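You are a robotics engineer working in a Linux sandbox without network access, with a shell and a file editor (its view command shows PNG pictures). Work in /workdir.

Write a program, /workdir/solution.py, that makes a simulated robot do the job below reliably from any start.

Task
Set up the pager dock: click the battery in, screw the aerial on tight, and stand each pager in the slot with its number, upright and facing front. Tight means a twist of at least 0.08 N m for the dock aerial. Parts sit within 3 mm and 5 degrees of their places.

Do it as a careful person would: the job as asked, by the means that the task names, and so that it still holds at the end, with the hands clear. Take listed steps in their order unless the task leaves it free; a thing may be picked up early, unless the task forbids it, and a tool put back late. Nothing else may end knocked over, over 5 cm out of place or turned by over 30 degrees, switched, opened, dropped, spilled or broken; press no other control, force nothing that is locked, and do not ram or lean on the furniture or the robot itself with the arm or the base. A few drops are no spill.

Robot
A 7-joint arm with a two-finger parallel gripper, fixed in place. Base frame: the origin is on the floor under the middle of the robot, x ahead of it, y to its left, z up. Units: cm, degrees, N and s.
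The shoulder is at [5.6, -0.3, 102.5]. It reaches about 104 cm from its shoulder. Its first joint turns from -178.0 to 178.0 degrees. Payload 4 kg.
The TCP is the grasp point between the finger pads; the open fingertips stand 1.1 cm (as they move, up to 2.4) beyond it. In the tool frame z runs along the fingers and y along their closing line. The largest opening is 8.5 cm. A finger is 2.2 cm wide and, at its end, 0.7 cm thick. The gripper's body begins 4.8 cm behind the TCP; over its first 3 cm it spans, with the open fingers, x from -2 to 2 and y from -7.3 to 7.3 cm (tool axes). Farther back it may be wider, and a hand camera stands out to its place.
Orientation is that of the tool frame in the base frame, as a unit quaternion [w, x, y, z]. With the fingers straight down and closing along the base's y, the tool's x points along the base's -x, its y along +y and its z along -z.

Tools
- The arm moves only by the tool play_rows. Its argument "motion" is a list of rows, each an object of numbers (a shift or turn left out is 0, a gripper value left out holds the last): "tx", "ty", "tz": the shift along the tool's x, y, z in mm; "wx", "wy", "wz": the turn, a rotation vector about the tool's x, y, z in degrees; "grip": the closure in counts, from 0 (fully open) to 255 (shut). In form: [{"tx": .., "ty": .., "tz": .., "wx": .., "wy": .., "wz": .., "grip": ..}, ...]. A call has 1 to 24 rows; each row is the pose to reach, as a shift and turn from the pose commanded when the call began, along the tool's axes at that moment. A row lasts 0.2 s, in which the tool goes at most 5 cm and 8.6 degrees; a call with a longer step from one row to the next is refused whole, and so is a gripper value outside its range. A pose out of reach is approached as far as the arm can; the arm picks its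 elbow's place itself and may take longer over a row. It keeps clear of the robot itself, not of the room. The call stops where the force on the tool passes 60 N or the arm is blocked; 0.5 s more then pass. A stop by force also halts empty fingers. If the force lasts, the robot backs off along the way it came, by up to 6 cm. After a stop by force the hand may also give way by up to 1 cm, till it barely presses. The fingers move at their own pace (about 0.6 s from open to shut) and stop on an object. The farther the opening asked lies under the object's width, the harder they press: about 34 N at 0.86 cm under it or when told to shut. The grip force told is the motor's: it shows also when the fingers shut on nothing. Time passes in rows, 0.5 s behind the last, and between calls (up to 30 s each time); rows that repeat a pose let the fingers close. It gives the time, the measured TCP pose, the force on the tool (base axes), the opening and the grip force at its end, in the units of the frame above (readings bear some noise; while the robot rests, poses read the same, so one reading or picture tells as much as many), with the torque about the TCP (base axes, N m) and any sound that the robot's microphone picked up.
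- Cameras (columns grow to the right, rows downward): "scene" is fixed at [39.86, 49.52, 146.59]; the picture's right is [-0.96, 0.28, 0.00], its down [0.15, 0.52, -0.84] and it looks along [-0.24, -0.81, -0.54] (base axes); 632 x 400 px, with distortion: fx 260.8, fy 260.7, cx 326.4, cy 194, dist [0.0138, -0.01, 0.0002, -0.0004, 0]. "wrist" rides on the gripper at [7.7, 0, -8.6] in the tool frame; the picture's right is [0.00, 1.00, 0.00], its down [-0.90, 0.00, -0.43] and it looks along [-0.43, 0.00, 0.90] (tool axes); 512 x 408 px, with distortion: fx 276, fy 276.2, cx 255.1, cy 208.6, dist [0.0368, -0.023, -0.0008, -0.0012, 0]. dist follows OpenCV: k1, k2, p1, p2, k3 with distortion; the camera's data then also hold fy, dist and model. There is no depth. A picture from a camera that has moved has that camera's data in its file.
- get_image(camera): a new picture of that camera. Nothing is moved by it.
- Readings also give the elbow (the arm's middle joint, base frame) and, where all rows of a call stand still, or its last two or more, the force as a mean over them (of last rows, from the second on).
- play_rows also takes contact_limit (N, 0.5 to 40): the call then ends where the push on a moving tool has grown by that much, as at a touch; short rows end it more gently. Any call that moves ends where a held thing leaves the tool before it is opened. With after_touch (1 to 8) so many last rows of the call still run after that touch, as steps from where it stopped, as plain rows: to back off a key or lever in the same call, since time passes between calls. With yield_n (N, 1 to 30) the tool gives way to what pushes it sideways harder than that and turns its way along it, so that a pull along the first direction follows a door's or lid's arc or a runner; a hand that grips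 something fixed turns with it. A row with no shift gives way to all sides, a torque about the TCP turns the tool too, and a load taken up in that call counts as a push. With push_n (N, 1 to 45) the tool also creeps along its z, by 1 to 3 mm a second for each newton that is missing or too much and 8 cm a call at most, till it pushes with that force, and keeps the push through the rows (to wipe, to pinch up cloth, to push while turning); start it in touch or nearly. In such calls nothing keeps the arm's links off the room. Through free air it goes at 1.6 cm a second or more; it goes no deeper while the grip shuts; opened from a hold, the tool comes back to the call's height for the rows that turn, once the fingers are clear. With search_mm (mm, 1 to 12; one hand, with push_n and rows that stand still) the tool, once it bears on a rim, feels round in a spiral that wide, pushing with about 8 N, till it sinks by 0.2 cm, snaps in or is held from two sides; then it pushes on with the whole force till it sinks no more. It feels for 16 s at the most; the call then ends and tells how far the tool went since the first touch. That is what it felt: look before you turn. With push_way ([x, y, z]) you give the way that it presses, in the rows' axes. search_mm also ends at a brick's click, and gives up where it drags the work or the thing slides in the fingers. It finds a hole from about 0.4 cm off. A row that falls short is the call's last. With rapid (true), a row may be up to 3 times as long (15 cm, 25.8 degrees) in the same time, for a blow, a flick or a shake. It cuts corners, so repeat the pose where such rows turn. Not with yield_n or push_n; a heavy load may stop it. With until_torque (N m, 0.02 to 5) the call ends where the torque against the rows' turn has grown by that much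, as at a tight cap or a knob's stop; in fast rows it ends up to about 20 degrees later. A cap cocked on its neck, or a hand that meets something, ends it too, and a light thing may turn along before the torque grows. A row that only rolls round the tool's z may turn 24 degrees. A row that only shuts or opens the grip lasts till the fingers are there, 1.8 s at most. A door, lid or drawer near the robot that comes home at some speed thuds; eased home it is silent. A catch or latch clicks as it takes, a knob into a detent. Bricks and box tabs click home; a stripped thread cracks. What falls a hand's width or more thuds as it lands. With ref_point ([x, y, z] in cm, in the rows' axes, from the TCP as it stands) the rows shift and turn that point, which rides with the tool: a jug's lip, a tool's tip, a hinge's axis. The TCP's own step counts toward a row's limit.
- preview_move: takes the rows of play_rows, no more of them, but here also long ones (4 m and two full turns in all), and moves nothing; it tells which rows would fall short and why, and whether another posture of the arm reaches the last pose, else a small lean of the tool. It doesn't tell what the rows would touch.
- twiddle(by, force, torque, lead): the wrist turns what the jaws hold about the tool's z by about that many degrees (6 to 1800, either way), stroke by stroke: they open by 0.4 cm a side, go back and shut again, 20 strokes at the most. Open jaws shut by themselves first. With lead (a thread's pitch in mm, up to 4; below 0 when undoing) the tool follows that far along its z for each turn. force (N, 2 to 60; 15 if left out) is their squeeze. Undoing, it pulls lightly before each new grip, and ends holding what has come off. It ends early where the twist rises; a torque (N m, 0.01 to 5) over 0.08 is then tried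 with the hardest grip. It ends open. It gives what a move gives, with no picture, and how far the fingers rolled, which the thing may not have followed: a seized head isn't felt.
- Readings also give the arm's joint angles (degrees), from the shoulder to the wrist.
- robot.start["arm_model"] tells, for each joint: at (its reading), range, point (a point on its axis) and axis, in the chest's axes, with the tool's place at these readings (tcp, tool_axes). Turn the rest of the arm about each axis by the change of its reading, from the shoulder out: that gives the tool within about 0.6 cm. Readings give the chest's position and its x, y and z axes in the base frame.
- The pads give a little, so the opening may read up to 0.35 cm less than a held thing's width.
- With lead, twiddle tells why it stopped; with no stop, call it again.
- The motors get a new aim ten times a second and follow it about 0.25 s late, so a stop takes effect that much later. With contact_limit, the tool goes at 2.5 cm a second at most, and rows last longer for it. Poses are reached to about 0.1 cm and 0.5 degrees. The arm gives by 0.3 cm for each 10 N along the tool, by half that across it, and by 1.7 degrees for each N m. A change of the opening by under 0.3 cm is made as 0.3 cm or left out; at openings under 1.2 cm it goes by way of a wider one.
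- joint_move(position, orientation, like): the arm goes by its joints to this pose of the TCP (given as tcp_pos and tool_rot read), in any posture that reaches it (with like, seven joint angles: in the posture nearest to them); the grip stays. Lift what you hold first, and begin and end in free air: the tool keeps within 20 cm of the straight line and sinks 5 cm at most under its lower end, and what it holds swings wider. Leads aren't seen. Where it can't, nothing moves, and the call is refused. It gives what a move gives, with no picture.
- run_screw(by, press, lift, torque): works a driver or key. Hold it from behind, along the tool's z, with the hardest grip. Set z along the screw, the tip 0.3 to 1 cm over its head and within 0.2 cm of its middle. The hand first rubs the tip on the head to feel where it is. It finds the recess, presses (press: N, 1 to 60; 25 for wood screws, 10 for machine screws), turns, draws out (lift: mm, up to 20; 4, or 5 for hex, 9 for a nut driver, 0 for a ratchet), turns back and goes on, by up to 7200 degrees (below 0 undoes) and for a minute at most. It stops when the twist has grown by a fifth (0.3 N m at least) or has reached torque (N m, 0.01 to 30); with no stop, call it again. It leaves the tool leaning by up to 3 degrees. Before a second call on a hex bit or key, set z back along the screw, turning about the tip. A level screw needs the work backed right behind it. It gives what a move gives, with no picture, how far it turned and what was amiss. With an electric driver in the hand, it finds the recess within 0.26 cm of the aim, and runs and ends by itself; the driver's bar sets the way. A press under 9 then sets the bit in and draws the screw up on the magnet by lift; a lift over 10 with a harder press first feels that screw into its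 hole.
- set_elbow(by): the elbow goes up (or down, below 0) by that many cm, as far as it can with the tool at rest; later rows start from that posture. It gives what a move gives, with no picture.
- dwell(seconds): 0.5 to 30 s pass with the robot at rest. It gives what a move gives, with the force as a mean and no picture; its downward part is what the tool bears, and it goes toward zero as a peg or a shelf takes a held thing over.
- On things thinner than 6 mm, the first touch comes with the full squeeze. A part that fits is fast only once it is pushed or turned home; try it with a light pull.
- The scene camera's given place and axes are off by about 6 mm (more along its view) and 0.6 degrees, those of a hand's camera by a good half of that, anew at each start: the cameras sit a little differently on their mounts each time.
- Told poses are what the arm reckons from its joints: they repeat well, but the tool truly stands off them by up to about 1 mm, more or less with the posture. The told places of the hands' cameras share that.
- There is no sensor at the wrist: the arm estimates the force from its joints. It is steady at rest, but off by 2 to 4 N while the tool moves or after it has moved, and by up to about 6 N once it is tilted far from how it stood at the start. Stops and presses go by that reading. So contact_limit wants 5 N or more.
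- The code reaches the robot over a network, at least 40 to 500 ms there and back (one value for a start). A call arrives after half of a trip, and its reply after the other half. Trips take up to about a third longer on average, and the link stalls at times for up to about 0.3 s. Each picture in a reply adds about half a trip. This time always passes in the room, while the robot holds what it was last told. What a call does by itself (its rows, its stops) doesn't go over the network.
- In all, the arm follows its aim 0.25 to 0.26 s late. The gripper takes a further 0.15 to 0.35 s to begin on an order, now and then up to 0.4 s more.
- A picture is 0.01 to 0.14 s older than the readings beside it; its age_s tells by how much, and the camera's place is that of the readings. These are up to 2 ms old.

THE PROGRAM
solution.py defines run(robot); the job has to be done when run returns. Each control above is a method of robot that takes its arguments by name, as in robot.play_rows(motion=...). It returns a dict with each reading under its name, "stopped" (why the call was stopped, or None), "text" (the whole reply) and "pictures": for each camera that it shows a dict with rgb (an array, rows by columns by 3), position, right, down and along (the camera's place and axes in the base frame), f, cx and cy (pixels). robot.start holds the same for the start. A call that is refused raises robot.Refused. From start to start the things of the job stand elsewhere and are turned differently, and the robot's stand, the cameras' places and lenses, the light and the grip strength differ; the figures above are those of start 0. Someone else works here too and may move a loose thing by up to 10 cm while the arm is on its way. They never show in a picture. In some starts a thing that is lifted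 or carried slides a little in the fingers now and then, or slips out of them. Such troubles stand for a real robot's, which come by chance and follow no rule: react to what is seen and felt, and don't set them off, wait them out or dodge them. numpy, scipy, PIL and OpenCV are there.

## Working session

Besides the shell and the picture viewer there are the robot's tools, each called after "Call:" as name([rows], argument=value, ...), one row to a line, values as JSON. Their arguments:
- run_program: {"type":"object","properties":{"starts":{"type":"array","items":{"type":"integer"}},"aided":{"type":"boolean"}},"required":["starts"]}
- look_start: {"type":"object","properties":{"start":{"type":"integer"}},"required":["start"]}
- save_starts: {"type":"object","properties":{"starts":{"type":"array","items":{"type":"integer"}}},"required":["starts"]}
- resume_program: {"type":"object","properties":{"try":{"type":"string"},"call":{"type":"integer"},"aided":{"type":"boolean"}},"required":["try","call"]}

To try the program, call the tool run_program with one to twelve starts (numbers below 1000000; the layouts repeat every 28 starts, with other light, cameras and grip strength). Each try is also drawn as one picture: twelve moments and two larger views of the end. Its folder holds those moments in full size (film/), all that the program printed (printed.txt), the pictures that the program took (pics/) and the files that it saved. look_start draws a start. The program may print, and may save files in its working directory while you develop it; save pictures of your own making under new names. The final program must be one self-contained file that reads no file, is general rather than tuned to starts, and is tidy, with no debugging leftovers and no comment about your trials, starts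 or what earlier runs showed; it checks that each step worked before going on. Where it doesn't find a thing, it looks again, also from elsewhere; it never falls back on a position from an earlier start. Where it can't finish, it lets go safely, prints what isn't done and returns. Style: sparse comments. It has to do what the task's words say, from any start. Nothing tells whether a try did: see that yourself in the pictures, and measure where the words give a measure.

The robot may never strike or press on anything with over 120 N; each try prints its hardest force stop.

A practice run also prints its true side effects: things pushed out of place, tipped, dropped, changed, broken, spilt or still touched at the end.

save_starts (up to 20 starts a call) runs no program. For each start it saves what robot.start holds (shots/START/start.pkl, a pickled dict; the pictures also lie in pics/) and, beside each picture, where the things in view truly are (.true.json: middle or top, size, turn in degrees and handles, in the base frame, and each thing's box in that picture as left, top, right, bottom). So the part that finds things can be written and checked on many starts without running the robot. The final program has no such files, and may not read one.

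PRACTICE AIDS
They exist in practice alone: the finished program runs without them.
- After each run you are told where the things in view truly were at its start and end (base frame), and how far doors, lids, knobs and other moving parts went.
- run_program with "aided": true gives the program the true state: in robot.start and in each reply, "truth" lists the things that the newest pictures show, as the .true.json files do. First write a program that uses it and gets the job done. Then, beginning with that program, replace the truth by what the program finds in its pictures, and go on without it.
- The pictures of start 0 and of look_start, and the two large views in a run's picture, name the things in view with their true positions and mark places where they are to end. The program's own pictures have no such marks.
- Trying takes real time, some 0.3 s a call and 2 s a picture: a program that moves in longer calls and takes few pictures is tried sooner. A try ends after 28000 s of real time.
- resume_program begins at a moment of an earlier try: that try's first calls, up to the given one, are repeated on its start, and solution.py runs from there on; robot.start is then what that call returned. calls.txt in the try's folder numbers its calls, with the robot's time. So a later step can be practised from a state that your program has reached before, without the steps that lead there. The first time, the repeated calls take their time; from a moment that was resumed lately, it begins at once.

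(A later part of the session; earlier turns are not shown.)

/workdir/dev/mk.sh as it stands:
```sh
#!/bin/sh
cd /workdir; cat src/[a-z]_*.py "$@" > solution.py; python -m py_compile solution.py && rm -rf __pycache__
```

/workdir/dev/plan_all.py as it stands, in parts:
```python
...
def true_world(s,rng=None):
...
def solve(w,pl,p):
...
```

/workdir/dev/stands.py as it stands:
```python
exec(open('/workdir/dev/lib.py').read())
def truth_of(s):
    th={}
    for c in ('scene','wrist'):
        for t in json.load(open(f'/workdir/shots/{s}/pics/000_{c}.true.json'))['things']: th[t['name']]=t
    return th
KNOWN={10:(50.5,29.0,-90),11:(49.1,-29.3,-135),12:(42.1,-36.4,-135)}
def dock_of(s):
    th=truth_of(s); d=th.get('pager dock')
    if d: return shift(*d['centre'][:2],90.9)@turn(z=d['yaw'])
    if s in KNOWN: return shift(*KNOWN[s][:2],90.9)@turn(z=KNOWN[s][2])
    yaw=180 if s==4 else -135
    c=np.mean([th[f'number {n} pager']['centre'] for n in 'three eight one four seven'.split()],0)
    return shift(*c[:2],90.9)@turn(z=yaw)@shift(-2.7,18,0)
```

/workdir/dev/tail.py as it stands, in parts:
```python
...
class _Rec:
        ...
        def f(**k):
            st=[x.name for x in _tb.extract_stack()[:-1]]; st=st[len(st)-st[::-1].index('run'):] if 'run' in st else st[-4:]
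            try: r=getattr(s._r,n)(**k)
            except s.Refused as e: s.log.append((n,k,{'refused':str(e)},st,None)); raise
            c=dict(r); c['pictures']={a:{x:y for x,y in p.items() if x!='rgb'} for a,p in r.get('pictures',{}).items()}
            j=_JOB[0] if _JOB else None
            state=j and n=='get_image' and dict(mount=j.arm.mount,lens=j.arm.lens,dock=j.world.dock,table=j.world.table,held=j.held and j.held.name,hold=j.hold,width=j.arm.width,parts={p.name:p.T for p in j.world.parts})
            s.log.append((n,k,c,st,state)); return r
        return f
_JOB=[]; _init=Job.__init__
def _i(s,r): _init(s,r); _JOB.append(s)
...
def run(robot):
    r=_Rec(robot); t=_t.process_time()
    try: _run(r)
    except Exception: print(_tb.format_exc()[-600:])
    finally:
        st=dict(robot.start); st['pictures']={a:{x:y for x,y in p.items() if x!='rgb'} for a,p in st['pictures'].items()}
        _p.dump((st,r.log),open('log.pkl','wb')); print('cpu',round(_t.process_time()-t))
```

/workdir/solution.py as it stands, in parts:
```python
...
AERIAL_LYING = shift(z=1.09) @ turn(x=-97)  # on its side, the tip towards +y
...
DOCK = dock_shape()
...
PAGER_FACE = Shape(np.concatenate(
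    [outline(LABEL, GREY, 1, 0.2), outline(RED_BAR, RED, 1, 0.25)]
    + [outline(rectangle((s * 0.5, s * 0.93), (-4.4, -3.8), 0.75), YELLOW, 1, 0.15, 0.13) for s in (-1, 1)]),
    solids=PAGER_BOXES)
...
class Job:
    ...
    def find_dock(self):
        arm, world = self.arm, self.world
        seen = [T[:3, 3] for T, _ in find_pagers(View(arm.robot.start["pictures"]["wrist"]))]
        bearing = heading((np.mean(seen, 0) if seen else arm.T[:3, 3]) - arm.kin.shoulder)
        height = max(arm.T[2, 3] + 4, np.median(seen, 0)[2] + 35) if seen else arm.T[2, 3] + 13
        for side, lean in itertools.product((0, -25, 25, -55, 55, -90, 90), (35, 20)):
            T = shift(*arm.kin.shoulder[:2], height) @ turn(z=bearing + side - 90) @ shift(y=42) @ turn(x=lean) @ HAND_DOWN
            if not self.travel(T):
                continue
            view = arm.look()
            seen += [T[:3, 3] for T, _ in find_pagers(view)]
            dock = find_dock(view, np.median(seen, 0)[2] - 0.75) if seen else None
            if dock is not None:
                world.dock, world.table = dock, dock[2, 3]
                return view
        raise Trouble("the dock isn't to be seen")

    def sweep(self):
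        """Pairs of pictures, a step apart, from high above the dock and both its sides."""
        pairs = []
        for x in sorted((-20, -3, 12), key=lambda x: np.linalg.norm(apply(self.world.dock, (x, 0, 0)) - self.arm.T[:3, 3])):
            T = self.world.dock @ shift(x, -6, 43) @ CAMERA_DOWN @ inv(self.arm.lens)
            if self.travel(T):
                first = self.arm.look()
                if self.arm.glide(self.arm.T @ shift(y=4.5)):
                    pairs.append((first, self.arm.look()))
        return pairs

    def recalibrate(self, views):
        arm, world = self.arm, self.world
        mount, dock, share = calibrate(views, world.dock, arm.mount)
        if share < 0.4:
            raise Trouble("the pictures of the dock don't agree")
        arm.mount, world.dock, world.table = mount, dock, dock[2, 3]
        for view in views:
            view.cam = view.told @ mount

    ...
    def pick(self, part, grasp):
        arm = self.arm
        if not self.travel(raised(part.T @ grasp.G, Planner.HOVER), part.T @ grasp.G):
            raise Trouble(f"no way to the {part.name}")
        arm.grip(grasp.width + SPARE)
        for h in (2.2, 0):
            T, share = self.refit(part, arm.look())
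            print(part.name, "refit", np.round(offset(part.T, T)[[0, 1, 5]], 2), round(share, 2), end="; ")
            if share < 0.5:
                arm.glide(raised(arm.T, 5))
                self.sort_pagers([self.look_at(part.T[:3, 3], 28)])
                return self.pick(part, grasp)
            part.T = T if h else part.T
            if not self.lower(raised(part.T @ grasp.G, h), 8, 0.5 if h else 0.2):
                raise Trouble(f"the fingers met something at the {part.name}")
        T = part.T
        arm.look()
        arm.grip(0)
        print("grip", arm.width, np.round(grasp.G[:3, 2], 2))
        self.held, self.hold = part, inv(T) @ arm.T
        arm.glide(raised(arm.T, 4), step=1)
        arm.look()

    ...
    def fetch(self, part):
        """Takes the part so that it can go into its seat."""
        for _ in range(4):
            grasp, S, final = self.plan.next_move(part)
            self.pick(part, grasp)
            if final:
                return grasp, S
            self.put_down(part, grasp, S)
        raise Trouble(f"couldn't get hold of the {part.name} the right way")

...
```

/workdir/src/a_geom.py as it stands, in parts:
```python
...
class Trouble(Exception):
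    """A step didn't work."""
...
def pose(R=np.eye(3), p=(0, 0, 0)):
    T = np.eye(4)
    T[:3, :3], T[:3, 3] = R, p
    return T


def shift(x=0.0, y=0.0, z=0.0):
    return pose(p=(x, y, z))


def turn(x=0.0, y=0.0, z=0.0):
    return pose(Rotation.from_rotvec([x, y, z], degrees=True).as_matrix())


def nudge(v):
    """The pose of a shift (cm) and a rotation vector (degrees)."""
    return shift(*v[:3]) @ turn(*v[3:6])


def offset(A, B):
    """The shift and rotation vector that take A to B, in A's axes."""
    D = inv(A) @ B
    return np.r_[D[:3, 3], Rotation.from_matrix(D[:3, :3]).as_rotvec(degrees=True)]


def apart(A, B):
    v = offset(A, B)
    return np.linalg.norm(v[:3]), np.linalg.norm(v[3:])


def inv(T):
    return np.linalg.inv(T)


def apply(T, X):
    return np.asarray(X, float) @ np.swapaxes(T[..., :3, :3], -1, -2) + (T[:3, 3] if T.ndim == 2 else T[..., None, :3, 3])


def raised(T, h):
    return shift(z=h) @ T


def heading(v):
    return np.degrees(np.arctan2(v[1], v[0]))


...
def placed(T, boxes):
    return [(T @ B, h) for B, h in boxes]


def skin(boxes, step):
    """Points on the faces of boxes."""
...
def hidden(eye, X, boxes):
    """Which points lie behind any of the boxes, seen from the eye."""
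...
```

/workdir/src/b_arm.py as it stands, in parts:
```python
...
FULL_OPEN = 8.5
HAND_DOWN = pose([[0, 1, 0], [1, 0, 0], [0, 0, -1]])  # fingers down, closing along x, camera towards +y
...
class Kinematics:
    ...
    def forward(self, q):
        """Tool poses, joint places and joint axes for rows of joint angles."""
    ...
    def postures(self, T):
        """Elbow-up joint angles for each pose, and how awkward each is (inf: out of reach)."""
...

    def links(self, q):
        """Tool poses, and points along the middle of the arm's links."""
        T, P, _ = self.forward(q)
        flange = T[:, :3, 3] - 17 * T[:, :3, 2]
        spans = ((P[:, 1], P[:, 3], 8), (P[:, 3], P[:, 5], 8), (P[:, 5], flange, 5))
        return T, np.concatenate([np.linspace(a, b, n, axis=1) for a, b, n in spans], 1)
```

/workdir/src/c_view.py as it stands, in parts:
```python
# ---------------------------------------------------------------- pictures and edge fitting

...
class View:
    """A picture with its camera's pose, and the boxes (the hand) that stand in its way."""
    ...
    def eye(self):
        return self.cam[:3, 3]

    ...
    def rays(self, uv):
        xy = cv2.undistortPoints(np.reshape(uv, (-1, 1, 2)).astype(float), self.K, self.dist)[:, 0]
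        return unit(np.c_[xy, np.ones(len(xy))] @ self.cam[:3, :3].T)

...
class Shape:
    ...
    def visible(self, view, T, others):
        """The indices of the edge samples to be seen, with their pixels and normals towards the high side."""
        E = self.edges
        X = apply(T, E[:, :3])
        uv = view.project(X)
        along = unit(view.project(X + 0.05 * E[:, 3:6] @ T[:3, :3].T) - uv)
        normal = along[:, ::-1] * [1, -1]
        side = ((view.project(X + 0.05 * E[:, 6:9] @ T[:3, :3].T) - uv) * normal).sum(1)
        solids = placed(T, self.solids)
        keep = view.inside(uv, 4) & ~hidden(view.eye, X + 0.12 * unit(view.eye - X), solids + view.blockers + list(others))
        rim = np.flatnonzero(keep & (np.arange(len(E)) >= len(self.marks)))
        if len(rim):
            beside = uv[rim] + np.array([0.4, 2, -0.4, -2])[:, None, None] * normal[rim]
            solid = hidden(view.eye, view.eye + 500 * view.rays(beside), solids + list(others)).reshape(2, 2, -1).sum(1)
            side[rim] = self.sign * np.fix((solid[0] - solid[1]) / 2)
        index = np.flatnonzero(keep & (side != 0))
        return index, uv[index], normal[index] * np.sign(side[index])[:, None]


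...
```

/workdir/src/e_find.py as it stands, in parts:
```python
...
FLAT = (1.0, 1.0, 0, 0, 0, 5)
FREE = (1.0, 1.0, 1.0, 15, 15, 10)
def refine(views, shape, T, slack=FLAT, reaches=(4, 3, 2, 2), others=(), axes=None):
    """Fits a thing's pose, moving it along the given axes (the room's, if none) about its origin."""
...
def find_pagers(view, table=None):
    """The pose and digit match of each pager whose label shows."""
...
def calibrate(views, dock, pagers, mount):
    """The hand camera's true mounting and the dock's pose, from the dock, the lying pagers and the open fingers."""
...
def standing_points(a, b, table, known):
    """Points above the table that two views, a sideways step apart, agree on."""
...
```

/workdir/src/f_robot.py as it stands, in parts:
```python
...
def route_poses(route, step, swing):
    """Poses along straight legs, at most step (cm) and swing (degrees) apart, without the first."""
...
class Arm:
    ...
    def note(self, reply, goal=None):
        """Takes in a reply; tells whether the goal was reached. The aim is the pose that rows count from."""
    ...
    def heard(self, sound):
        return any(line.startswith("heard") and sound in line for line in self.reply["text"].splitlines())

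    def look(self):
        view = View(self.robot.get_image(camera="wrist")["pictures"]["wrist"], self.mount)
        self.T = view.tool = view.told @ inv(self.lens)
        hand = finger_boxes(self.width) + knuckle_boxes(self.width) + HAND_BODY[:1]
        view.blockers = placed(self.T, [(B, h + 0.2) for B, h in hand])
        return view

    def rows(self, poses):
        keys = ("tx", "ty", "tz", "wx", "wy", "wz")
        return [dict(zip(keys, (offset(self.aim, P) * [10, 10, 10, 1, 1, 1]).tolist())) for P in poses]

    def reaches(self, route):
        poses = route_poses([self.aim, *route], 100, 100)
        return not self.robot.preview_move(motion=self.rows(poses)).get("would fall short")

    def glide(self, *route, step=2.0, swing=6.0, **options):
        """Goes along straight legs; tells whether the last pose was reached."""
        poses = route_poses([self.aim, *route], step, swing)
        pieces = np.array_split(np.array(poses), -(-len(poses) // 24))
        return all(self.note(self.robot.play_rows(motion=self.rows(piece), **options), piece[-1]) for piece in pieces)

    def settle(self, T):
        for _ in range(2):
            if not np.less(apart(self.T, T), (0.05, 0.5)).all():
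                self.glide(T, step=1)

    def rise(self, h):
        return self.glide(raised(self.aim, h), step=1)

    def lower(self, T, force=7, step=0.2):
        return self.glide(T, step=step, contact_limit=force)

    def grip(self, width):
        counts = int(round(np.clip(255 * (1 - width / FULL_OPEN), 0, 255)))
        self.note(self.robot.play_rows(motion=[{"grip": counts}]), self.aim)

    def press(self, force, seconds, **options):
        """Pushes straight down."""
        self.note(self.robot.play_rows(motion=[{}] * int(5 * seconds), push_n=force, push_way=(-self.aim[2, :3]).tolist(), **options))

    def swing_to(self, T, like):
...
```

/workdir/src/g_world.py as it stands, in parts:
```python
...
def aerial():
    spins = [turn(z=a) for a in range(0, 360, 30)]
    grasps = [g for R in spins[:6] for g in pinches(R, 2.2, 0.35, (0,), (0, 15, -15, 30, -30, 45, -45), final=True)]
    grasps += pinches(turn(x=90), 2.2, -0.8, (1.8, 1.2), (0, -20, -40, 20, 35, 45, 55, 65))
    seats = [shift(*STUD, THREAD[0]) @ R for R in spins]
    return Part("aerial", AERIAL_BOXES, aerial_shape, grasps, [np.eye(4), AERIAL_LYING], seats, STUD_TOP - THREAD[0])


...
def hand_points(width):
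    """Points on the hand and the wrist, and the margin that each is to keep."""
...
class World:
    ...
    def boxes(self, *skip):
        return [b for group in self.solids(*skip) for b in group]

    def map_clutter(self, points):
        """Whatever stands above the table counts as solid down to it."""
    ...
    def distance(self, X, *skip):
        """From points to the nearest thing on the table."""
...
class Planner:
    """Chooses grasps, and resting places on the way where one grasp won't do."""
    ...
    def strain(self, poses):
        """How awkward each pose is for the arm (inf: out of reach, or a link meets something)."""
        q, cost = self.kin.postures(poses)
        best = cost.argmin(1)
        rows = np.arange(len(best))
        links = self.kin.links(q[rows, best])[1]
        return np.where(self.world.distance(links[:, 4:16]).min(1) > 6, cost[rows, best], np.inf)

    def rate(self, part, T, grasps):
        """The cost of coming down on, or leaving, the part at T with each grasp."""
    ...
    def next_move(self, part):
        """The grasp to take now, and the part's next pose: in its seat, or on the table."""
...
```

```bash
cd /workdir && python - <<'EOF'
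import pickle
st,L=pickle.load(open('/workdir/runs/015_start25/log.pkl','rb'))
print([e[2].keys() for e in L if e[0]=='get_image'][0])
def sub(f,a,b):
    s=open(f).read(); assert s.count(a)==1,(f,a,s.count(a)); open(f,'w').write(s.replace(a,b))
sub('src/f_robot.py','''        pieces = np.array_split(np.array(poses), -(-len(poses) // 24))
        return all(self.note(self.robot.play_rows(motion=self.rows(piece), **options), piece[-1]) for piece in pieces)
''','''        for _ in range(4 + len(poses) // 24):
            piece, width = poses[:24], self.width
            if self.note(self.robot.play_rows(motion=self.rows(piece), **options), piece[-1]):
                poses = poses[24:]
            elif "held" in (self.reply["stopped"] or "") and abs(self.width - width) < 0.3:
                poses = poses[np.argmin([np.dot(apart(self.T, P), (1 / step, 1 / swing)) for P in piece]):]
            else:
                break
            if not poses:
                return True
        return False
''')
sub('src/c_view.py','''            solid = hidden(view.eye, view.eye + 500 * view.rays(beside), solids + list(others)).reshape(2, 2, -1).sum(1)
''','''            alike = solids + (list(others) if self.sign < 0 else [])
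            solid = hidden(view.eye, view.eye + 500 * view.rays(beside), alike).reshape(2, 2, -1).sum(1)
''')
EOF
cat > src/h_job.py <<'EOF'
# ---------------------------------------------------------------- moving about and looking

CAMERA_DOWN = turn(x=180)  # looking down, the picture's top towards +y


class Scout:
    def __init__(self, robot):
        self.arm = Arm(robot)
        self.world = World(self.arm.T[2, 3] - 3)
        self.plan = Planner(self.world, self.arm.kin)
        self.held, self.hold = None, None  # hold: the tool's pose in the held part's frame

    def room(self, poses):
        load = None if self.held is None else apply(inv(self.hold), self.held.points)
        room = self.world.room(poses, self.arm.width, self.held, load=load)
        if self.world.table is not None:
            points = hand_points(round(self.arm.width, 1))[0] if load is None else load
            room = np.minimum(room, apply(np.reshape(poses, (-1, 4, 4)), points)[..., 2].min(1) - self.world.table)
        return room

    def clear(self, A, B, least):
        return self.room([A] + route_poses([A, B], 1.0, 3.0)).min() >= least

    def lifts(self, target, heights):
        """Pairs of poses above the tool and the target, with a free way up and down."""
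        start = self.arm.T
        low, ends = min(start[2, 3], target[2, 3]), np.minimum(self.room([start, target]), 0)
        for h in heights if ends[1] > -0.3 else ():
            A, B = [raised(T, max(0, low + h - T[2, 3])) for T in (start, target)]
            if not (self.clear(start, A, ends[0] - 0.4) and self.clear(B, target, ends[1] - 0.1)):
                return
            yield A, B

    def follow(self, *route):
        if not self.arm.glide(*route) and self.arm.reply["stopped"]:
            raise Trouble("the arm was stopped on its way")
        if abs(self.arm.q[2]) > 45:
            self.arm.note(self.arm.robot.set_elbow(by=12), self.arm.aim)
        return np.less(apart(self.arm.T, route[-1]), (0.6, 3)).all()

    def travel(self, target, *onward):
        """Goes to the target over whatever is in the way, in a posture that serves the onward poses too."""
        margin = 1.0 if self.held is None else 1.7
        for A, B in self.lifts(target, (0, 2, 4, 7, 10, 14, 19, 25, 32)):
            if self.clear(A, B, margin):
                if self.arm.reaches([A, B, target, *onward]) and self.follow(A, B, target):
                    return True
                break
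        for A, B in self.lifts(target, (0, 5, 10, 16, 24, 32)):
            if self.room([A, B]).min() > 2.5:
                posture = self.posture(A, B, target, *onward)
                if posture is not None and self.follow(A) and self.swing(B, posture):
                    return self.follow(target)
        return bool(onward) and self.travel(target)

    def posture(self, start, *poses):
        """Joint angles for the first of the poses that lead on well to the others, or None."""
        arm = self.arm
        q, cost = arm.kin.postures(np.array(poses))
        total = cost[-1]
        for k in reversed(range(len(poses) - 1)):
            total = cost[k] + (total + np.abs(q[k][:, None] - q[k + 1]).max(-1) / 60).min(1)
        total = total + np.abs(q[0] - arm.q).max(1) / 200
        now = arm.kin.near(start, arm.q)
        return next((q[0, i] for i in np.argsort(total)[:8] if total[i] < total.min() + 2.5 and self.swings(now, q[0, i])), None)

    def swings(self, q, goal):
        poses, links = self.arm.kin.links(np.linspace(q, goal, 60))
        sink = poses[[0, -1], 2, 3].min() - poses[:, 2, 3].min()
        return sink < 4.5 and self.room(poses).min() > 2 and self.world.distance(links[:, 4:]).min() > 6

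    def swing(self, T, posture):
        return self.swings(self.arm.q, posture) and self.arm.swing_to(T, posture)

    def look_at(self, spot, distance, side=0, tilt=10, rolls=(0, 180, 90, -90)):
        """A picture of the spot from about that distance and side of the dock, or None."""
        arm, facing = self.arm, heading(self.world.dock[:3, 0])
        options = np.array(list(itertools.product((0, 4, 9, 15), (0, 25, -25, 55, -55), (0, -12, 12, -25), rolls)))
        poses = np.array([shift(*spot) @ turn(z=facing + side + a) @ turn(x=tilt + b) @ shift(z=distance + d) @ turn(z=roll)
                          @ turn(x=-10) @ CAMERA_DOWN @ inv(arm.lens) for d, a, b, roll in options])
        cost = np.abs(options) @ [1 / 4, 1 / 30, 1 / 15, 0] + [apart(arm.T, T)[1] / 90 for T in poses] + self.plan.strain(poses)
        order = np.argsort(cost)[:min(80, np.isfinite(cost).sum())]
        for T in poses[order][self.room(poses[order]) > 2][:4] if len(order) else ():
            if self.travel(T):
                return arm.look()
        return None

    def find_dock(self):
        arm, world = self.arm, self.world
        seen = [T[:3, 3] for T, _ in find_pagers(View(arm.robot.start["pictures"]["wrist"]))]
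        bearing = heading((np.mean(seen, 0) if seen else arm.T[:3, 3]) - arm.kin.shoulder)
        height = max(arm.T[2, 3] + 4, np.median(seen, 0)[2] + 35) if seen else arm.T[2, 3] + 13
        for side, lean in itertools.product((0, -25, 25, -55, 55, -90, 90), (35, 20)):
            T = shift(*arm.kin.shoulder[:2], height) @ turn(z=bearing + side - 90) @ shift(y=42) @ turn(x=lean) @ HAND_DOWN
            if not self.travel(T):
                continue
            view = arm.look()
            seen += [T[:3, 3] for T, _ in find_pagers(view)]
            dock = find_dock(view, np.median(seen, 0)[2] - 0.75) if seen else None
            if dock is not None:
                world.dock, world.table = dock, dock[2, 3]
                return view
        raise Trouble("the dock isn't to be seen")

    def sweep(self):
        """Pairs of pictures, a step apart, from high above the dock and both its sides."""
        pairs = []
        for x in sorted((-20, -3, 12), key=lambda x: np.linalg.norm(apply(self.world.dock, (x, 0, 0)) - self.arm.T[:3, 3])):
            T = self.world.dock @ shift(x, -7, 43) @ CAMERA_DOWN @ inv(self.arm.lens)
            if self.travel(T):
                first = self.arm.look()
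                if self.arm.glide(self.arm.T @ shift(y=4.5)):
                    pairs.append((first, self.arm.look()))
        if not pairs:
            raise Trouble("the hand can't get above the dock")
        return pairs

    def recalibrate(self, views):
        arm, world = self.arm, self.world
        lying = [p.T for p in world.pagers.values() if p.T is not None and p.T[2, 2] > 0.9999]
        mount, dock, share = calibrate(views, world.dock, lying, arm.mount)
        if share < 0.4:
            raise Trouble("the pictures of the dock don't agree")
        for part in world.parts:
            part.T = None if part.T is None else raised(part.T, dock[2, 3] - world.table)
        arm.mount, world.dock, world.table = mount, dock, dock[2, 3]
        for view in views:
            view.cam, view.pagers = view.told @ mount, None

    def survey(self):
        world = self.world
        views = [self.find_dock()]
        pairs = self.sweep()
        views += [view for pair in pairs for view in pair]
        self.recalibrate(views)
        self.identify(views)
        world.map_clutter(np.concatenate([standing_points(a, b, world.table, world.boxes()) for a, b in pairs]))
        middle = apply(world.dock, (0, -3, 3))
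        close = [self.look_at(middle, 25, side, tilt, [roll]) for side, tilt, roll in ((40, 15, 0), (-40, 15, 0), (0, 20, 180))]
        views += [view for view in close if view]
        self.recalibrate(views)
        self.identify(views)
        self.search(world.parts, apply(world.dock, (0, -17, 0)))
        world.top = cv2.convexHull(np.float32(skin(world.boxes(), 20)[:, :2]))[:, 0]

    def identify(self, views):
        """Gives their poses to the loose pagers whose labels show, and to the parts that are missing."""
        world, groups = self.world, []
        for view in views:
            view.pagers = find_pagers(view, world.table) if view.pagers is None else view.pagers
            for T, digits in view.pagers:
                group = next((g for g in groups if apart(g[0][0], T)[0] < 2), None)
                if group is None:
                    groups.append(group := [])
                group.append((T, digits, view))
        groups = [g for g in groups if len(g) > 1 or g[0][0][2, 2] > 0.9999]
        scores = np.reshape([np.mean([f[1] for f in g], 0) for g in groups], (-1, 8))
        for i, n in zip(*linear_sum_assignment(-scores)):
            part, T = world.pagers[n + 1], max((f[0] for f in groups[i]), key=lambda T: T[2, 2])
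            if not part.seated and scores[i, n] > max(0.8, scores[i].max() - 0.05):
                part.T = refine([f[2] for f in groups[i]], PAGER_FACE, T, FLAT if T[2, 2] > 0.9999 else FREE)[0]
        for part, finder in ((world.battery, find_battery), (world.aerial, find_aerial)):
            if part.T is None:
                part.T = finder(views, world.table, world.boxes())

    def search(self, parts, near):
        """Looks round a spot, and then all round the dock, until the parts are found."""
        dock, views = self.world.dock, []
        near = np.r_[near[:2], self.world.table]
        stations = [(near, 0, 12), (near, 60, 25), (near, -60, 25)]
        for tilt, side in ((15, 0), (30, 40)):
            spots = apply(dock, [(x, y, 0) for x in (-26, -9, 9, 20) for y in (-16, 2)])
            stations += [(p, side * np.sign(x), tilt) for p, x in zip(spots, apply(inv(dock), spots)[:, 0])]
        for spot, side, tilt in stations:
            if all(p.T is not None for p in parts):
                return
            view = self.look_at(spot, 29, side, tilt)
            views += [view] if view else []
            if view and len(views) > 1:
                self.identify(views[-3:])

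    def refit_dock(self, view):
        world = self.world
        loose = [b for p in world.parts if p.T is not None for b in placed(p.T, p.boxes)]
        T, share = refine([view], DOCK, world.dock, FLAT, (8, 5, 3, 2, 2), loose)
        log("dock", np.round(offset(world.dock, T)[[0, 1, 5]], 2), round(share, 2))
        if share < 0.45:
            return False
        for part in world.parts:
            if part.seated:
                part.T = T @ inv(world.dock) @ part.T
        world.dock = T
        return True

    def height_in_seat(self, part, seat):
        """Refits the dock, and gives how far the part stands above its seat; None if it isn't there."""
        world = self.world
        for side, tilt in ((0, 25), (45, 30), (-45, 30)):
            view = self.look_at(apply(world.dock, (0, seat[1, 3] / 2, 4)), 25, side, tilt)
            if view and self.refit_dock(view):
                S = world.dock @ seat
                T, share = max((refine([view], part.shape, raised(S, h), (0.05, 0.05, 0.5, 2, 2, 0), (6, 4, 2, 2), world.boxes(part))
                                for h in (0, 0.6)), key=lambda f: f[1])
                log("seat", np.round(offset(pose(world.dock[:3, :3], S[:3, 3]), pose(T[:3, :3] @ seat[:3, :3].T, T[:3, 3])), 2), round(share, 2))
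                if share > 0.5 and np.linalg.norm((T - S)[:2, 3]) < 0.3 and apart(S, T)[1] < 5:
                    return T[2, 3] - S[2, 3]
        return None


# ---------------------------------------------------------------- the job

HOPS = [(0, 0), (0, 0), (0, 0.13), (0, -0.13), (0.12, 0), (-0.12, 0), (0, 0.26), (0, -0.26),
        (0.15, 0.15), (-0.15, -0.15), (0.15, -0.15), (-0.15, 0.15)]


def log(*a):
    LOG.append(" ".join(str(x) for x in a))


LOG = []


class Job(Scout):
    def sight(self, part):
        """Refits the part below the open fingers."""
        spins = part is self.world.aerial and part.T[2, 2] > 0.9
        T, share = refine([self.arm.look()], part.shape, part.T, (1, 1, 0, 0, 0, 0 if spins else 5), (8, 5, 3, 2), self.world.boxes(part))
        log("sight", np.round(offset(part.T, T)[[0, 1, 5]], 2), round(share, 2))
        if share < 0.55:
            raise Trouble(f"the {part.name} isn't where it was")
        part.T = T

    def reach_for(self, part, T, width, *onward):
        """Brings the open fingers above the tool pose T."""
        opening = self.plan.opening(part, T, width)
        if self.arm.width > opening + 0.3:
            self.arm.grip(opening)
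        if not self.travel(raised(T, HOVER), T, *onward):
            raise Trouble(f"no way to the {part.name}")
        if self.arm.width < opening - 0.2:
            self.arm.grip(opening)

    def come_down(self, T):
        arm = self.arm
        if not arm.lower(T, 8, 0.25):
            if arm.T[2, 3] > T[2, 3] + 0.3:
                raise Trouble("the fingers met something")
            arm.rise(0.2)

    def pick(self, part, grasp, S):
        arm = self.arm
        T, place = part.T @ grasp.G, S @ grasp.G
        part.failed.append(T)
        self.reach_for(part, T, grasp.width, raised(T, 4), raised(place, 6), place)
        for h in (2.2, 0):
            self.sight(part)
            if self.world.room([part.T @ grasp.G], arm.width, part)[0] < -0.15:
                raise Trouble(f"the {part.name} lies too close to something")
            self.come_down(raised(part.T @ grasp.G, h))
        arm.grip(0)
        self.held, self.hold, self.width, self.source = part, inv(part.T) @ arm.T, grasp.width, arm.T
        self.check_grip()
        part.failed.pop()
        arm.rise(3.5)
        self.check_hold()

    def gripping(self):
        return self.held is not None and abs(self.arm.width - self.width) < 0.5

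    def check_grip(self):
        if not self.gripping():
            raise Trouble(f"the {self.held.name} isn't in the fingers")

    def check_hold(self):
        """Sees how the part lies in the fingers, and gives how far it has slid."""
        self.check_grip()
        view, part, before = self.arm.look(), self.held, self.hold
        steps = [np.eye(6)[k] * s * (0.5, 0, 0.5, 0, 8)[k] for k in (0, 2, 4) for s in (-1, 1)]
        grid = [(x, 0, z, 0, a, 0) for x, z, a in itertools.product(*[np.linspace(-r, r, 5) for r in (1.4, 1.4, 30)])]
        best = (None, 0.45)
        for starts, enough in (([np.zeros(6)], 0.88), (steps, 0.6), (grid, 0)):
            for v in starts:
                T, share = refine([view], part.shape, view.tool @ nudge(v) @ inv(before), (0.4, 0.1, 0.4, 1, 5, 1), (7, 4, 2, 2), axes=view.tool)
                if share > best[1] + 0.04:
                    best = (T, share)
            if best[1] > enough:
                break
        if best[0] is not None:
            self.hold = inv(best[0]) @ view.tool
        log("hold", np.round(offset(inv(before), inv(self.hold)), 2), round(best[1], 2))
        return np.linalg.norm(apply(inv(self.hold), part.points) - apply(inv(before), part.points), axis=1).max()

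    def height(self, S):
        self.check_grip()
        return (self.arm.T @ inv(self.hold) - S)[2, 3]

    def let_go(self, T):
        part, self.held = self.held, None
        self.arm.grip(self.plan.opening(part, self.arm.T, self.width))
        part.T = T
        self.arm.rise(HOVER)

    def carry(self, S, height):
        """Brings the held part that far above the pose S."""
        if not self.travel(raised(S @ self.hold, height + 2), S @ self.hold):
            raise Trouble(f"no way to the place for the {self.held.name}")
        self.check_hold()
        self.line_up(S, height)

    def line_up(self, S, height):
        if self.world.room([S @ self.hold], self.width + SPARES[-1], self.held)[0] < -0.25:
            raise Trouble(f"the {self.held.name} has slid too far in the fingers")
        self.arm.settle(raised(S @ self.hold, height))

    def put_down(self, S):
        self.carry(S, 1.0)
        self.arm.lower(raised(S @ self.hold, -0.15))
        if self.height(S) > 0.4:
            self.check_hold()
            if self.height(S) > 0.4:
                raise Trouble(f"something is in the way of the {self.held.name}")
        self.let_go(S)

    def fetch(self, part):
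        """Takes the part so that it can go into its seat, and gives that seat."""
        for _ in range(5):
            move = self.plan.next_move(part)
            log("move", part.name, move.final, np.round(move.grasp.G[:3, 2:].T, 1).tolist())
            self.pick(part, move.grasp, self.world.dock @ move.to if move.final else move.to)
            if move.final:
                return move.to
            self.put_down(move.to)
        raise Trouble(f"couldn't get hold of the {part.name} the right way")

    def insert(self, part, push):
        """Feels for the seat in small hops until the push tells that the part is in; then lets it go."""
        seat = self.fetch(part)
        S, above = self.world.dock @ seat, part.lead + 0.5
        self.carry(S, above)
        for hop in HOPS:
            aim = self.world.dock @ shift(*hop) @ seat
            for _ in range(3):
                slid = self.check_hold()
                self.line_up(aim, above)
                if slid < 0.25:
                    break
            self.arm.lower(raised(aim @ self.hold, -0.2), step=0.13)
            log("touch", hop, round(self.height(S), 2))
            if push(S):
                log("in", round(self.height(S), 2))
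                return self.let_go(S)
            self.arm.rise(above - self.height(S))
        raise Trouble(f"the {part.name} doesn't go into its place")

    def click_home(self, S):
        for force in (25, 45):
            self.arm.press(force, 2)
            if self.arm.heard("snap"):
                return True
        self.check_hold()
        return self.height(S) < 0.2

    def rest_on_stud(self, S):
        return self.height(S) < 0.22

    def slide_home(self, S):
        for _ in range(3):
            if 0.2 < self.height(S) < self.held.lead - 0.3:
                self.arm.lower(raised(self.arm.T, -self.height(S) - 0.15), 9, 0.13)
        return self.height(S) < self.held.lead - 0.8

    def tighten(self, part):
        """Turns the aerial stroke by stroke, with a grip light enough to slip once it is tight."""
        arm, poses, twists = self.arm, self.plan.stroke(part), []
        self.reach_for(part, poses[0], 2.2, *poses)
        self.come_down(poses[0])
        for k in range(22 * 6 // (len(poses) - 1)):
            turns = k * (len(poses) - 1) / 24
            stroke = [raised(T, -min(0.1 * turns, THREAD[0] - THREAD[1])) for T in poses]
            arm.glide(*stroke[:None if k else 1][::-1], swing=8)
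            arm.grip(1.9 if k < 20 else 0)
            if abs(arm.width - 2.2) > 0.25:
                raise Trouble("the aerial isn't in the fingers")
            for i in range(1, len(stroke), 2):
                arm.glide(*stroke[i:i + 2], swing=8)
                twists.append(arm.reply["torque"][2])
                if "heard" in arm.reply["text"]:
                    log("heard", k, arm.reply["text"])
            arm.grip(3.0)
        log("twists", np.round(np.mean(np.reshape(twists, (-1, 3)), 1), 2))
        arm.rise(HOVER + 1)

    def fit_part(self, part):
        world, seat = self.world, part.seats[0]
        self.insert(part, self.click_home if part is world.battery else self.rest_on_stud if part is world.aerial else self.slide_home)
        part.seated = True
        height = self.height_in_seat(part, seat)
        if part is world.aerial and height is not None:
            self.tighten(part)
            height = self.height_in_seat(part, raised(seat, THREAD[1] - THREAD[0]))
        if height is None or height > 0.3:
            part.seated = False
            raise Trouble(f"the {part.name} isn't in its place")

    def withdraw(self):
        """Puts back what is held, and lifts the hand clear."""
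        arm = self.arm
        if self.gripping():
            try:
                self.travel(raised(self.source, 4), self.source)
            except Trouble:
                pass
        if self.gripping():
            arm.lower(raised(arm.T, min(0, self.source[2, 3] - arm.T[2, 3]) - 0.2))
            self.let_go(self.held.T)
        self.held = None
        arm.rise(max(0, self.world.table + 16 - arm.T[2, 3]))
        arm.grip(FULL_OPEN)

    def place(self, part):
        for _ in range(7):
            try:
                if part.T is None:
                    raise Trouble(f"the {part.name} isn't to be seen")
                return self.fit_part(part)
            except Trouble as trouble:
                reason = trouble
                print(part.name, trouble)
                log("TROUBLE", trouble)
            near = self.arm.T[:3, 3] if part.T is None or (self.held and not self.gripping()) else part.T[:3, 3]
            self.withdraw()
            part.T = None
            self.search([part], near)
            if part.T is None:
                break
        print(f"Not done: {reason}.")


def run(robot):
    job = Job(robot)
    job.survey()
    world = job.world
    for part in [world.battery, world.aerial] + [world.pagers[n] for n in (4, 8, 3, 7, 2, 6, 1, 5)]:
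        job.place(part)
    job.withdraw()
EOF
python - <<'EOF'
def sub(f,a,b):
    s=open(f).read(); assert s.count(a)==1,(f,a,s.count(a)); open(f,'w').write(s.replace(a,b))
sub('/workdir/src/b_arm.py','''    def links(self, q):''','''    def near(self, T, q):
        """The joint angles nearest to q that put the tool at T."""
        for _ in range(20):
            (now,), (P,), (A,) = self.forward(q)
            v = offset(now, T)
            miss = np.r_[now[:3, :3] @ v[:3], 20 * now[:3, :3] @ np.radians(v[3:])]
            J = np.c_[np.cross(A, now[:3, 3] - P), 20 * A].T
            q = q + np.clip(np.degrees(J.T @ np.linalg.solve(J @ J.T + np.eye(6), miss)), -10, 10)
        return q

    def links(self, q):''')
sub('/workdir/dev/tail.py',"print('cpu',round(_t.process_time()-t))","print('cpu',round(_t.process_time()-t)); open('log.txt','w').write('\\n'.join(LOG)+'\\n')")
sub('/workdir/dev/tail.py',"_JOB=[];","def log(*a): LOG.append(f'{len(_JOB[0].arm.robot.log)} '+' '.join(str(x) for x in a))\nnp.set_printoptions(suppress=True,linewidth=200)\n_JOB=[];")
EOF
dev/mk.sh dev/tail.py; (OMP_NUM_THREADS=1 OPENBLAS_NUM_THREADS=1 python dev/plan_all.py 6 7 14 24 26 2 16 17 1 18 34 35 42 52 54 0 4 21 12 > /tmp/plan_all.txt 2>&1 &); sleep 120; cat /tmp/plan_all.txt
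```

```text
dict_keys(['stopped', 'text', 'taken', 'truth', 'pictures'])
6 b:12>12 a: !!found no way S7/10 4:25>65 8:25>65 3:25>65 7:25>65 2:15>15@-12,-15 30>60 6:30>60 1:0>0@4,-19 40>50 5:0>0@19,-17 40>50 28s
7 b:12>12 a: !!found no way S7/10 4:25>65 8:25>65 3:25>65 7:25>65 2:0>0@-19,-16 30>60 6:0>0@-27,-8 30>60 1:35>55 5:0>0@16,-14 35>55 31s
14 b:12>12 a: !!found no way S7/10 4:25>65 8:25>65 3:25>65 7:30>60 2:0>0@-14,-17 25>65 6:30>60 1:30>60 5:0>0@15,-14 40>50 46s
```

```bash
cd /workdir && pkill -f plan_all; cat > /tmp/t.py <<'EOF'
exec(open('/workdir/dev/plan_all.py').read().split("if __name__")[0])
np.set_printoptions(suppress=True,linewidth=200,precision=2)
w,pl=true_world(6,np.random.default_rng(6)); p=w.aerial
G=p.grasps[84:]
print(pl.rate(p,p.T,G))
S=w.dock@shift(-22,-10,0)@turn(z=180)@AERIAL_LYING; w.pagers[6].T=None
print(pl.rate(p,S,G))
for g in G[::2]:
    T=S@g.G; print(lean(T),apply(inv(w.dock),T[:3,3]),w.room([T],2.9,p),w.room([T],2.2,p),pl.strain(T[None]))
print(len(pl.spots(p,p.rests[0])),len(pl.spots(p,p.rests[1])))
EOF
python /tmp/t.py
```

```text
[ inf  inf 0.09 0.09  inf  inf  inf  inf  inf  inf  inf  inf  inf  inf  inf  inf  inf  inf 0.25 0.25 0.72 0.72  inf  inf  inf  inf  inf  inf  inf  inf  inf  inf]
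[ inf  inf 0.26 1.29  inf  inf  inf  inf  inf  inf  inf  inf  inf 1.32  inf  inf  inf  inf 0.26  inf  inf  inf  inf  inf 0.58 0.58  inf 0.59  inf 1.04  inf  inf]
7 [-22.   -11.98   2.44] [-0.11] [-0.16] [0.03]
13 [-22.   -11.57   2.72] [2.62] [2.75] [0.26]
33 [-22.   -11.18   2.69] [0.69] [-0.01] [0.95]
27 [-22.   -12.44   2.61] [-0.06] [-0.1] [0.22]
42 [-22.   -12.73   2.55] [-0.02] [-0.06] [0.58]
52 [-22.   -12.89   2.41] [-0.51] [-0.51] [0.49]
62 [-22.  -13.    2.2] [-2.8] [-2.8] [1.63]
72 [-22.   -13.08   1.92] [-5.19] [-5.19] [2.81]
7 [-22.   -11.38   2.51] [-0.04] [-0.08] [0.03]
13 [-22.   -10.98   2.79] [2.68] [2.81] [0.26]
33 [-22.   -10.59   2.76] [0.35] [0.35] [1.22]
27 [-22.   -11.85   2.69] [2.89] [-0.03] [0.22]
42 [-22.   -12.13   2.62] [1.85] [1.85] [0.58]
52 [-22.   -12.29   2.48] [-0.44] [-0.44] [0.46]
62 [-22.   -12.41   2.27] [-2.73] [-2.73] [1.47]
72 [-22.   -12.49   2.  ] [-5.12] [-5.12] [2.45]
224 99
```

```bash
cd /workdir && sed -i 's/pinches(turn(x=90), 2.2, -0.8, (1.8, 1.2), (0, -20, -40, 20, 35, 45, 55, 65))/pinches(turn(x=90), 2.2, -0.62, (1.1,), (0, -20, -40, 20, 28, 35, 45, 55, 65))/' src/g_world.py && dev/mk.sh dev/tail.py; (OMP_NUM_THREADS=1 OPENBLAS_NUM_THREADS=1 python dev/plan_all.py 6 7 14 24 26 2 16 17 1 18 34 35 42 52 54 0 4 21 12 > /tmp/plan_all.txt 2>&1 &)
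```

```text
(no output)
```

Call:
run_program(starts=[25], aided=true)

```text
start 25: the program ran to its end; ended at 1915 s after 1261 calls; force stops 0; side effects: none; picture: runs/016_start25/film.png
truly, at the start (base frame, cm): number six pager middle [53.8, -6.0, 91.6], turned -164.0 degrees; number three pager middle [42.4, -10.3, 91.6], turned -129.0 degrees; number eight pager middle [35.5, -16.8, 91.6], turned -136.0 degrees; number one pager middle [29.7, -20.9, 91.6], turned -134.0 degrees; number four pager middle [26.8, -27.8, 91.6], turned -139.0 degrees; number seven pager middle [19.2, -32.1, 91.6], turned -133.0 degrees; number two pager middle [53.5, -19.9, 91.6], turned -136.0 degrees; number five pager middle [27.6, -42.0, 91.6], turned -140.0 degrees; dock battery middle [38.5, -50.7, 92.0], turned -58.0 degrees; dock aerial middle [57.7, -16.5, 94.4], turned -117.0 degrees; lid middle [61.9, -26.5, 111.9], turned -135.0 degrees; pager dock middle [45.6, -32.9, 93.1], turned -135.0 degrees; water bottle middle [61.9, -26.5, 101.5], turned -135.0 degrees; lid middle [69.8, -18.8, 102.5], turned -135.0 degrees; takeaway cup middle [69.7, -18.7, 96.5], turned -135.0 degrees
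truly, at the end (base frame, cm): number six pager middle [52.9, -5.6, 91.6], turned -163.0 degrees; number three pager middle [43.9, -9.7, 91.6], turned 86.0 degrees; number eight pager middle [44.6, -37.0, 97.7], turned -136.0 degrees; number one pager middle [42.6, -24.7, 97.7], turned -135.0 degrees; number four pager middle [49.7, -32.0, 97.7], turned -135.0 degrees; number seven pager middle [42.2, -34.6, 97.7], turned -136.0 degrees; number two pager middle [53.2, -20.3, 91.6], turned -135.0 degrees; number five pager middle [37.5, -29.8, 97.7], turned -136.0 degrees; dock battery middle [52.8, -36.1, 94.2], turned -135.0 degrees; dock aerial middle [57.6, -16.5, 94.4], turned -108.0 degrees; pager dock middle [45.5, -32.8, 93.1], turned -136.0 degrees; lid middle [61.9, -26.5, 111.9], turned -135.0 degrees; water bottle middle [61.9, -26.5, 101.5], turned -135.0 degrees; rubber stamp middle [59.4, -41.0, 94.8], turned -135.0 degrees; lid middle [69.8, -18.8, 102.5], turned -135.0 degrees; takeaway cup middle [69.7, -18.7, 96.5], turned -135.0 degrees
truly, parts that move: microwave door turns from 0 (shut) to 100 (open) degrees: 0 at the start, 0 to 0 on the way, 0 at the end; power slider slides from 0 (shut) to 12 (open) mm: 12 at the start, 12 to 12 on the way, 12 at the end; kitchen scale tare button slides from 0 (shut) to 2 (open) mm: -0 at the start, -0 to -0 on the way, -0 at the end; print key slides from 0 (shut) to 2 (open) mm: -0 at the start, -0 to -0 on the way, -0 at the end
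battery the battery isn't where it was
aerial no way to the place for the aerial
aerial no way to the place for the aerial
aerial no way to the place for the aerial
aerial the aerial doesn't go into its place
aerial the aerial has slid too far in the fingers
aerial the aerial has slid too far in the fingers
aerial the aerial has slid too far in the fingers
Not done: the aerial has slid too far in the fingers.
pager 3 no way to the place for the pager 3
pager 3 no way to the place for the pager 3
pager 3 no way to the place for the pager 3
pager 3 no way to the place for the pager 3
pager 3 the arm was stopped on its way
Not done: the arm was stopped on its way.
pager 2 something is in the way of the pager 2
pager 2 something is in the way of the pager 2
pager 2 something is in the way of the pager 2
pager 2 something is in the way of the pager 2
pager 2 something is in the way of the pager 2
pager 2 something is in the way of the pager 2
pager 2 something is in the way of the pager 2
Not done: something is in the way of the pager 2.
pager 6 something is in the way of the pager 6
pager 6 something is in the way of the pager 6
pager 6 something is in the way of the pager 6
pager 6 something is in the way of the pager 6
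pager 6 something is in the way of the pager 6
pager 6 something is in the way of the pager 6
pager 6 something is in the way of the pager 6
Not done: something is in the way of the pager 6.
cpu 104
```

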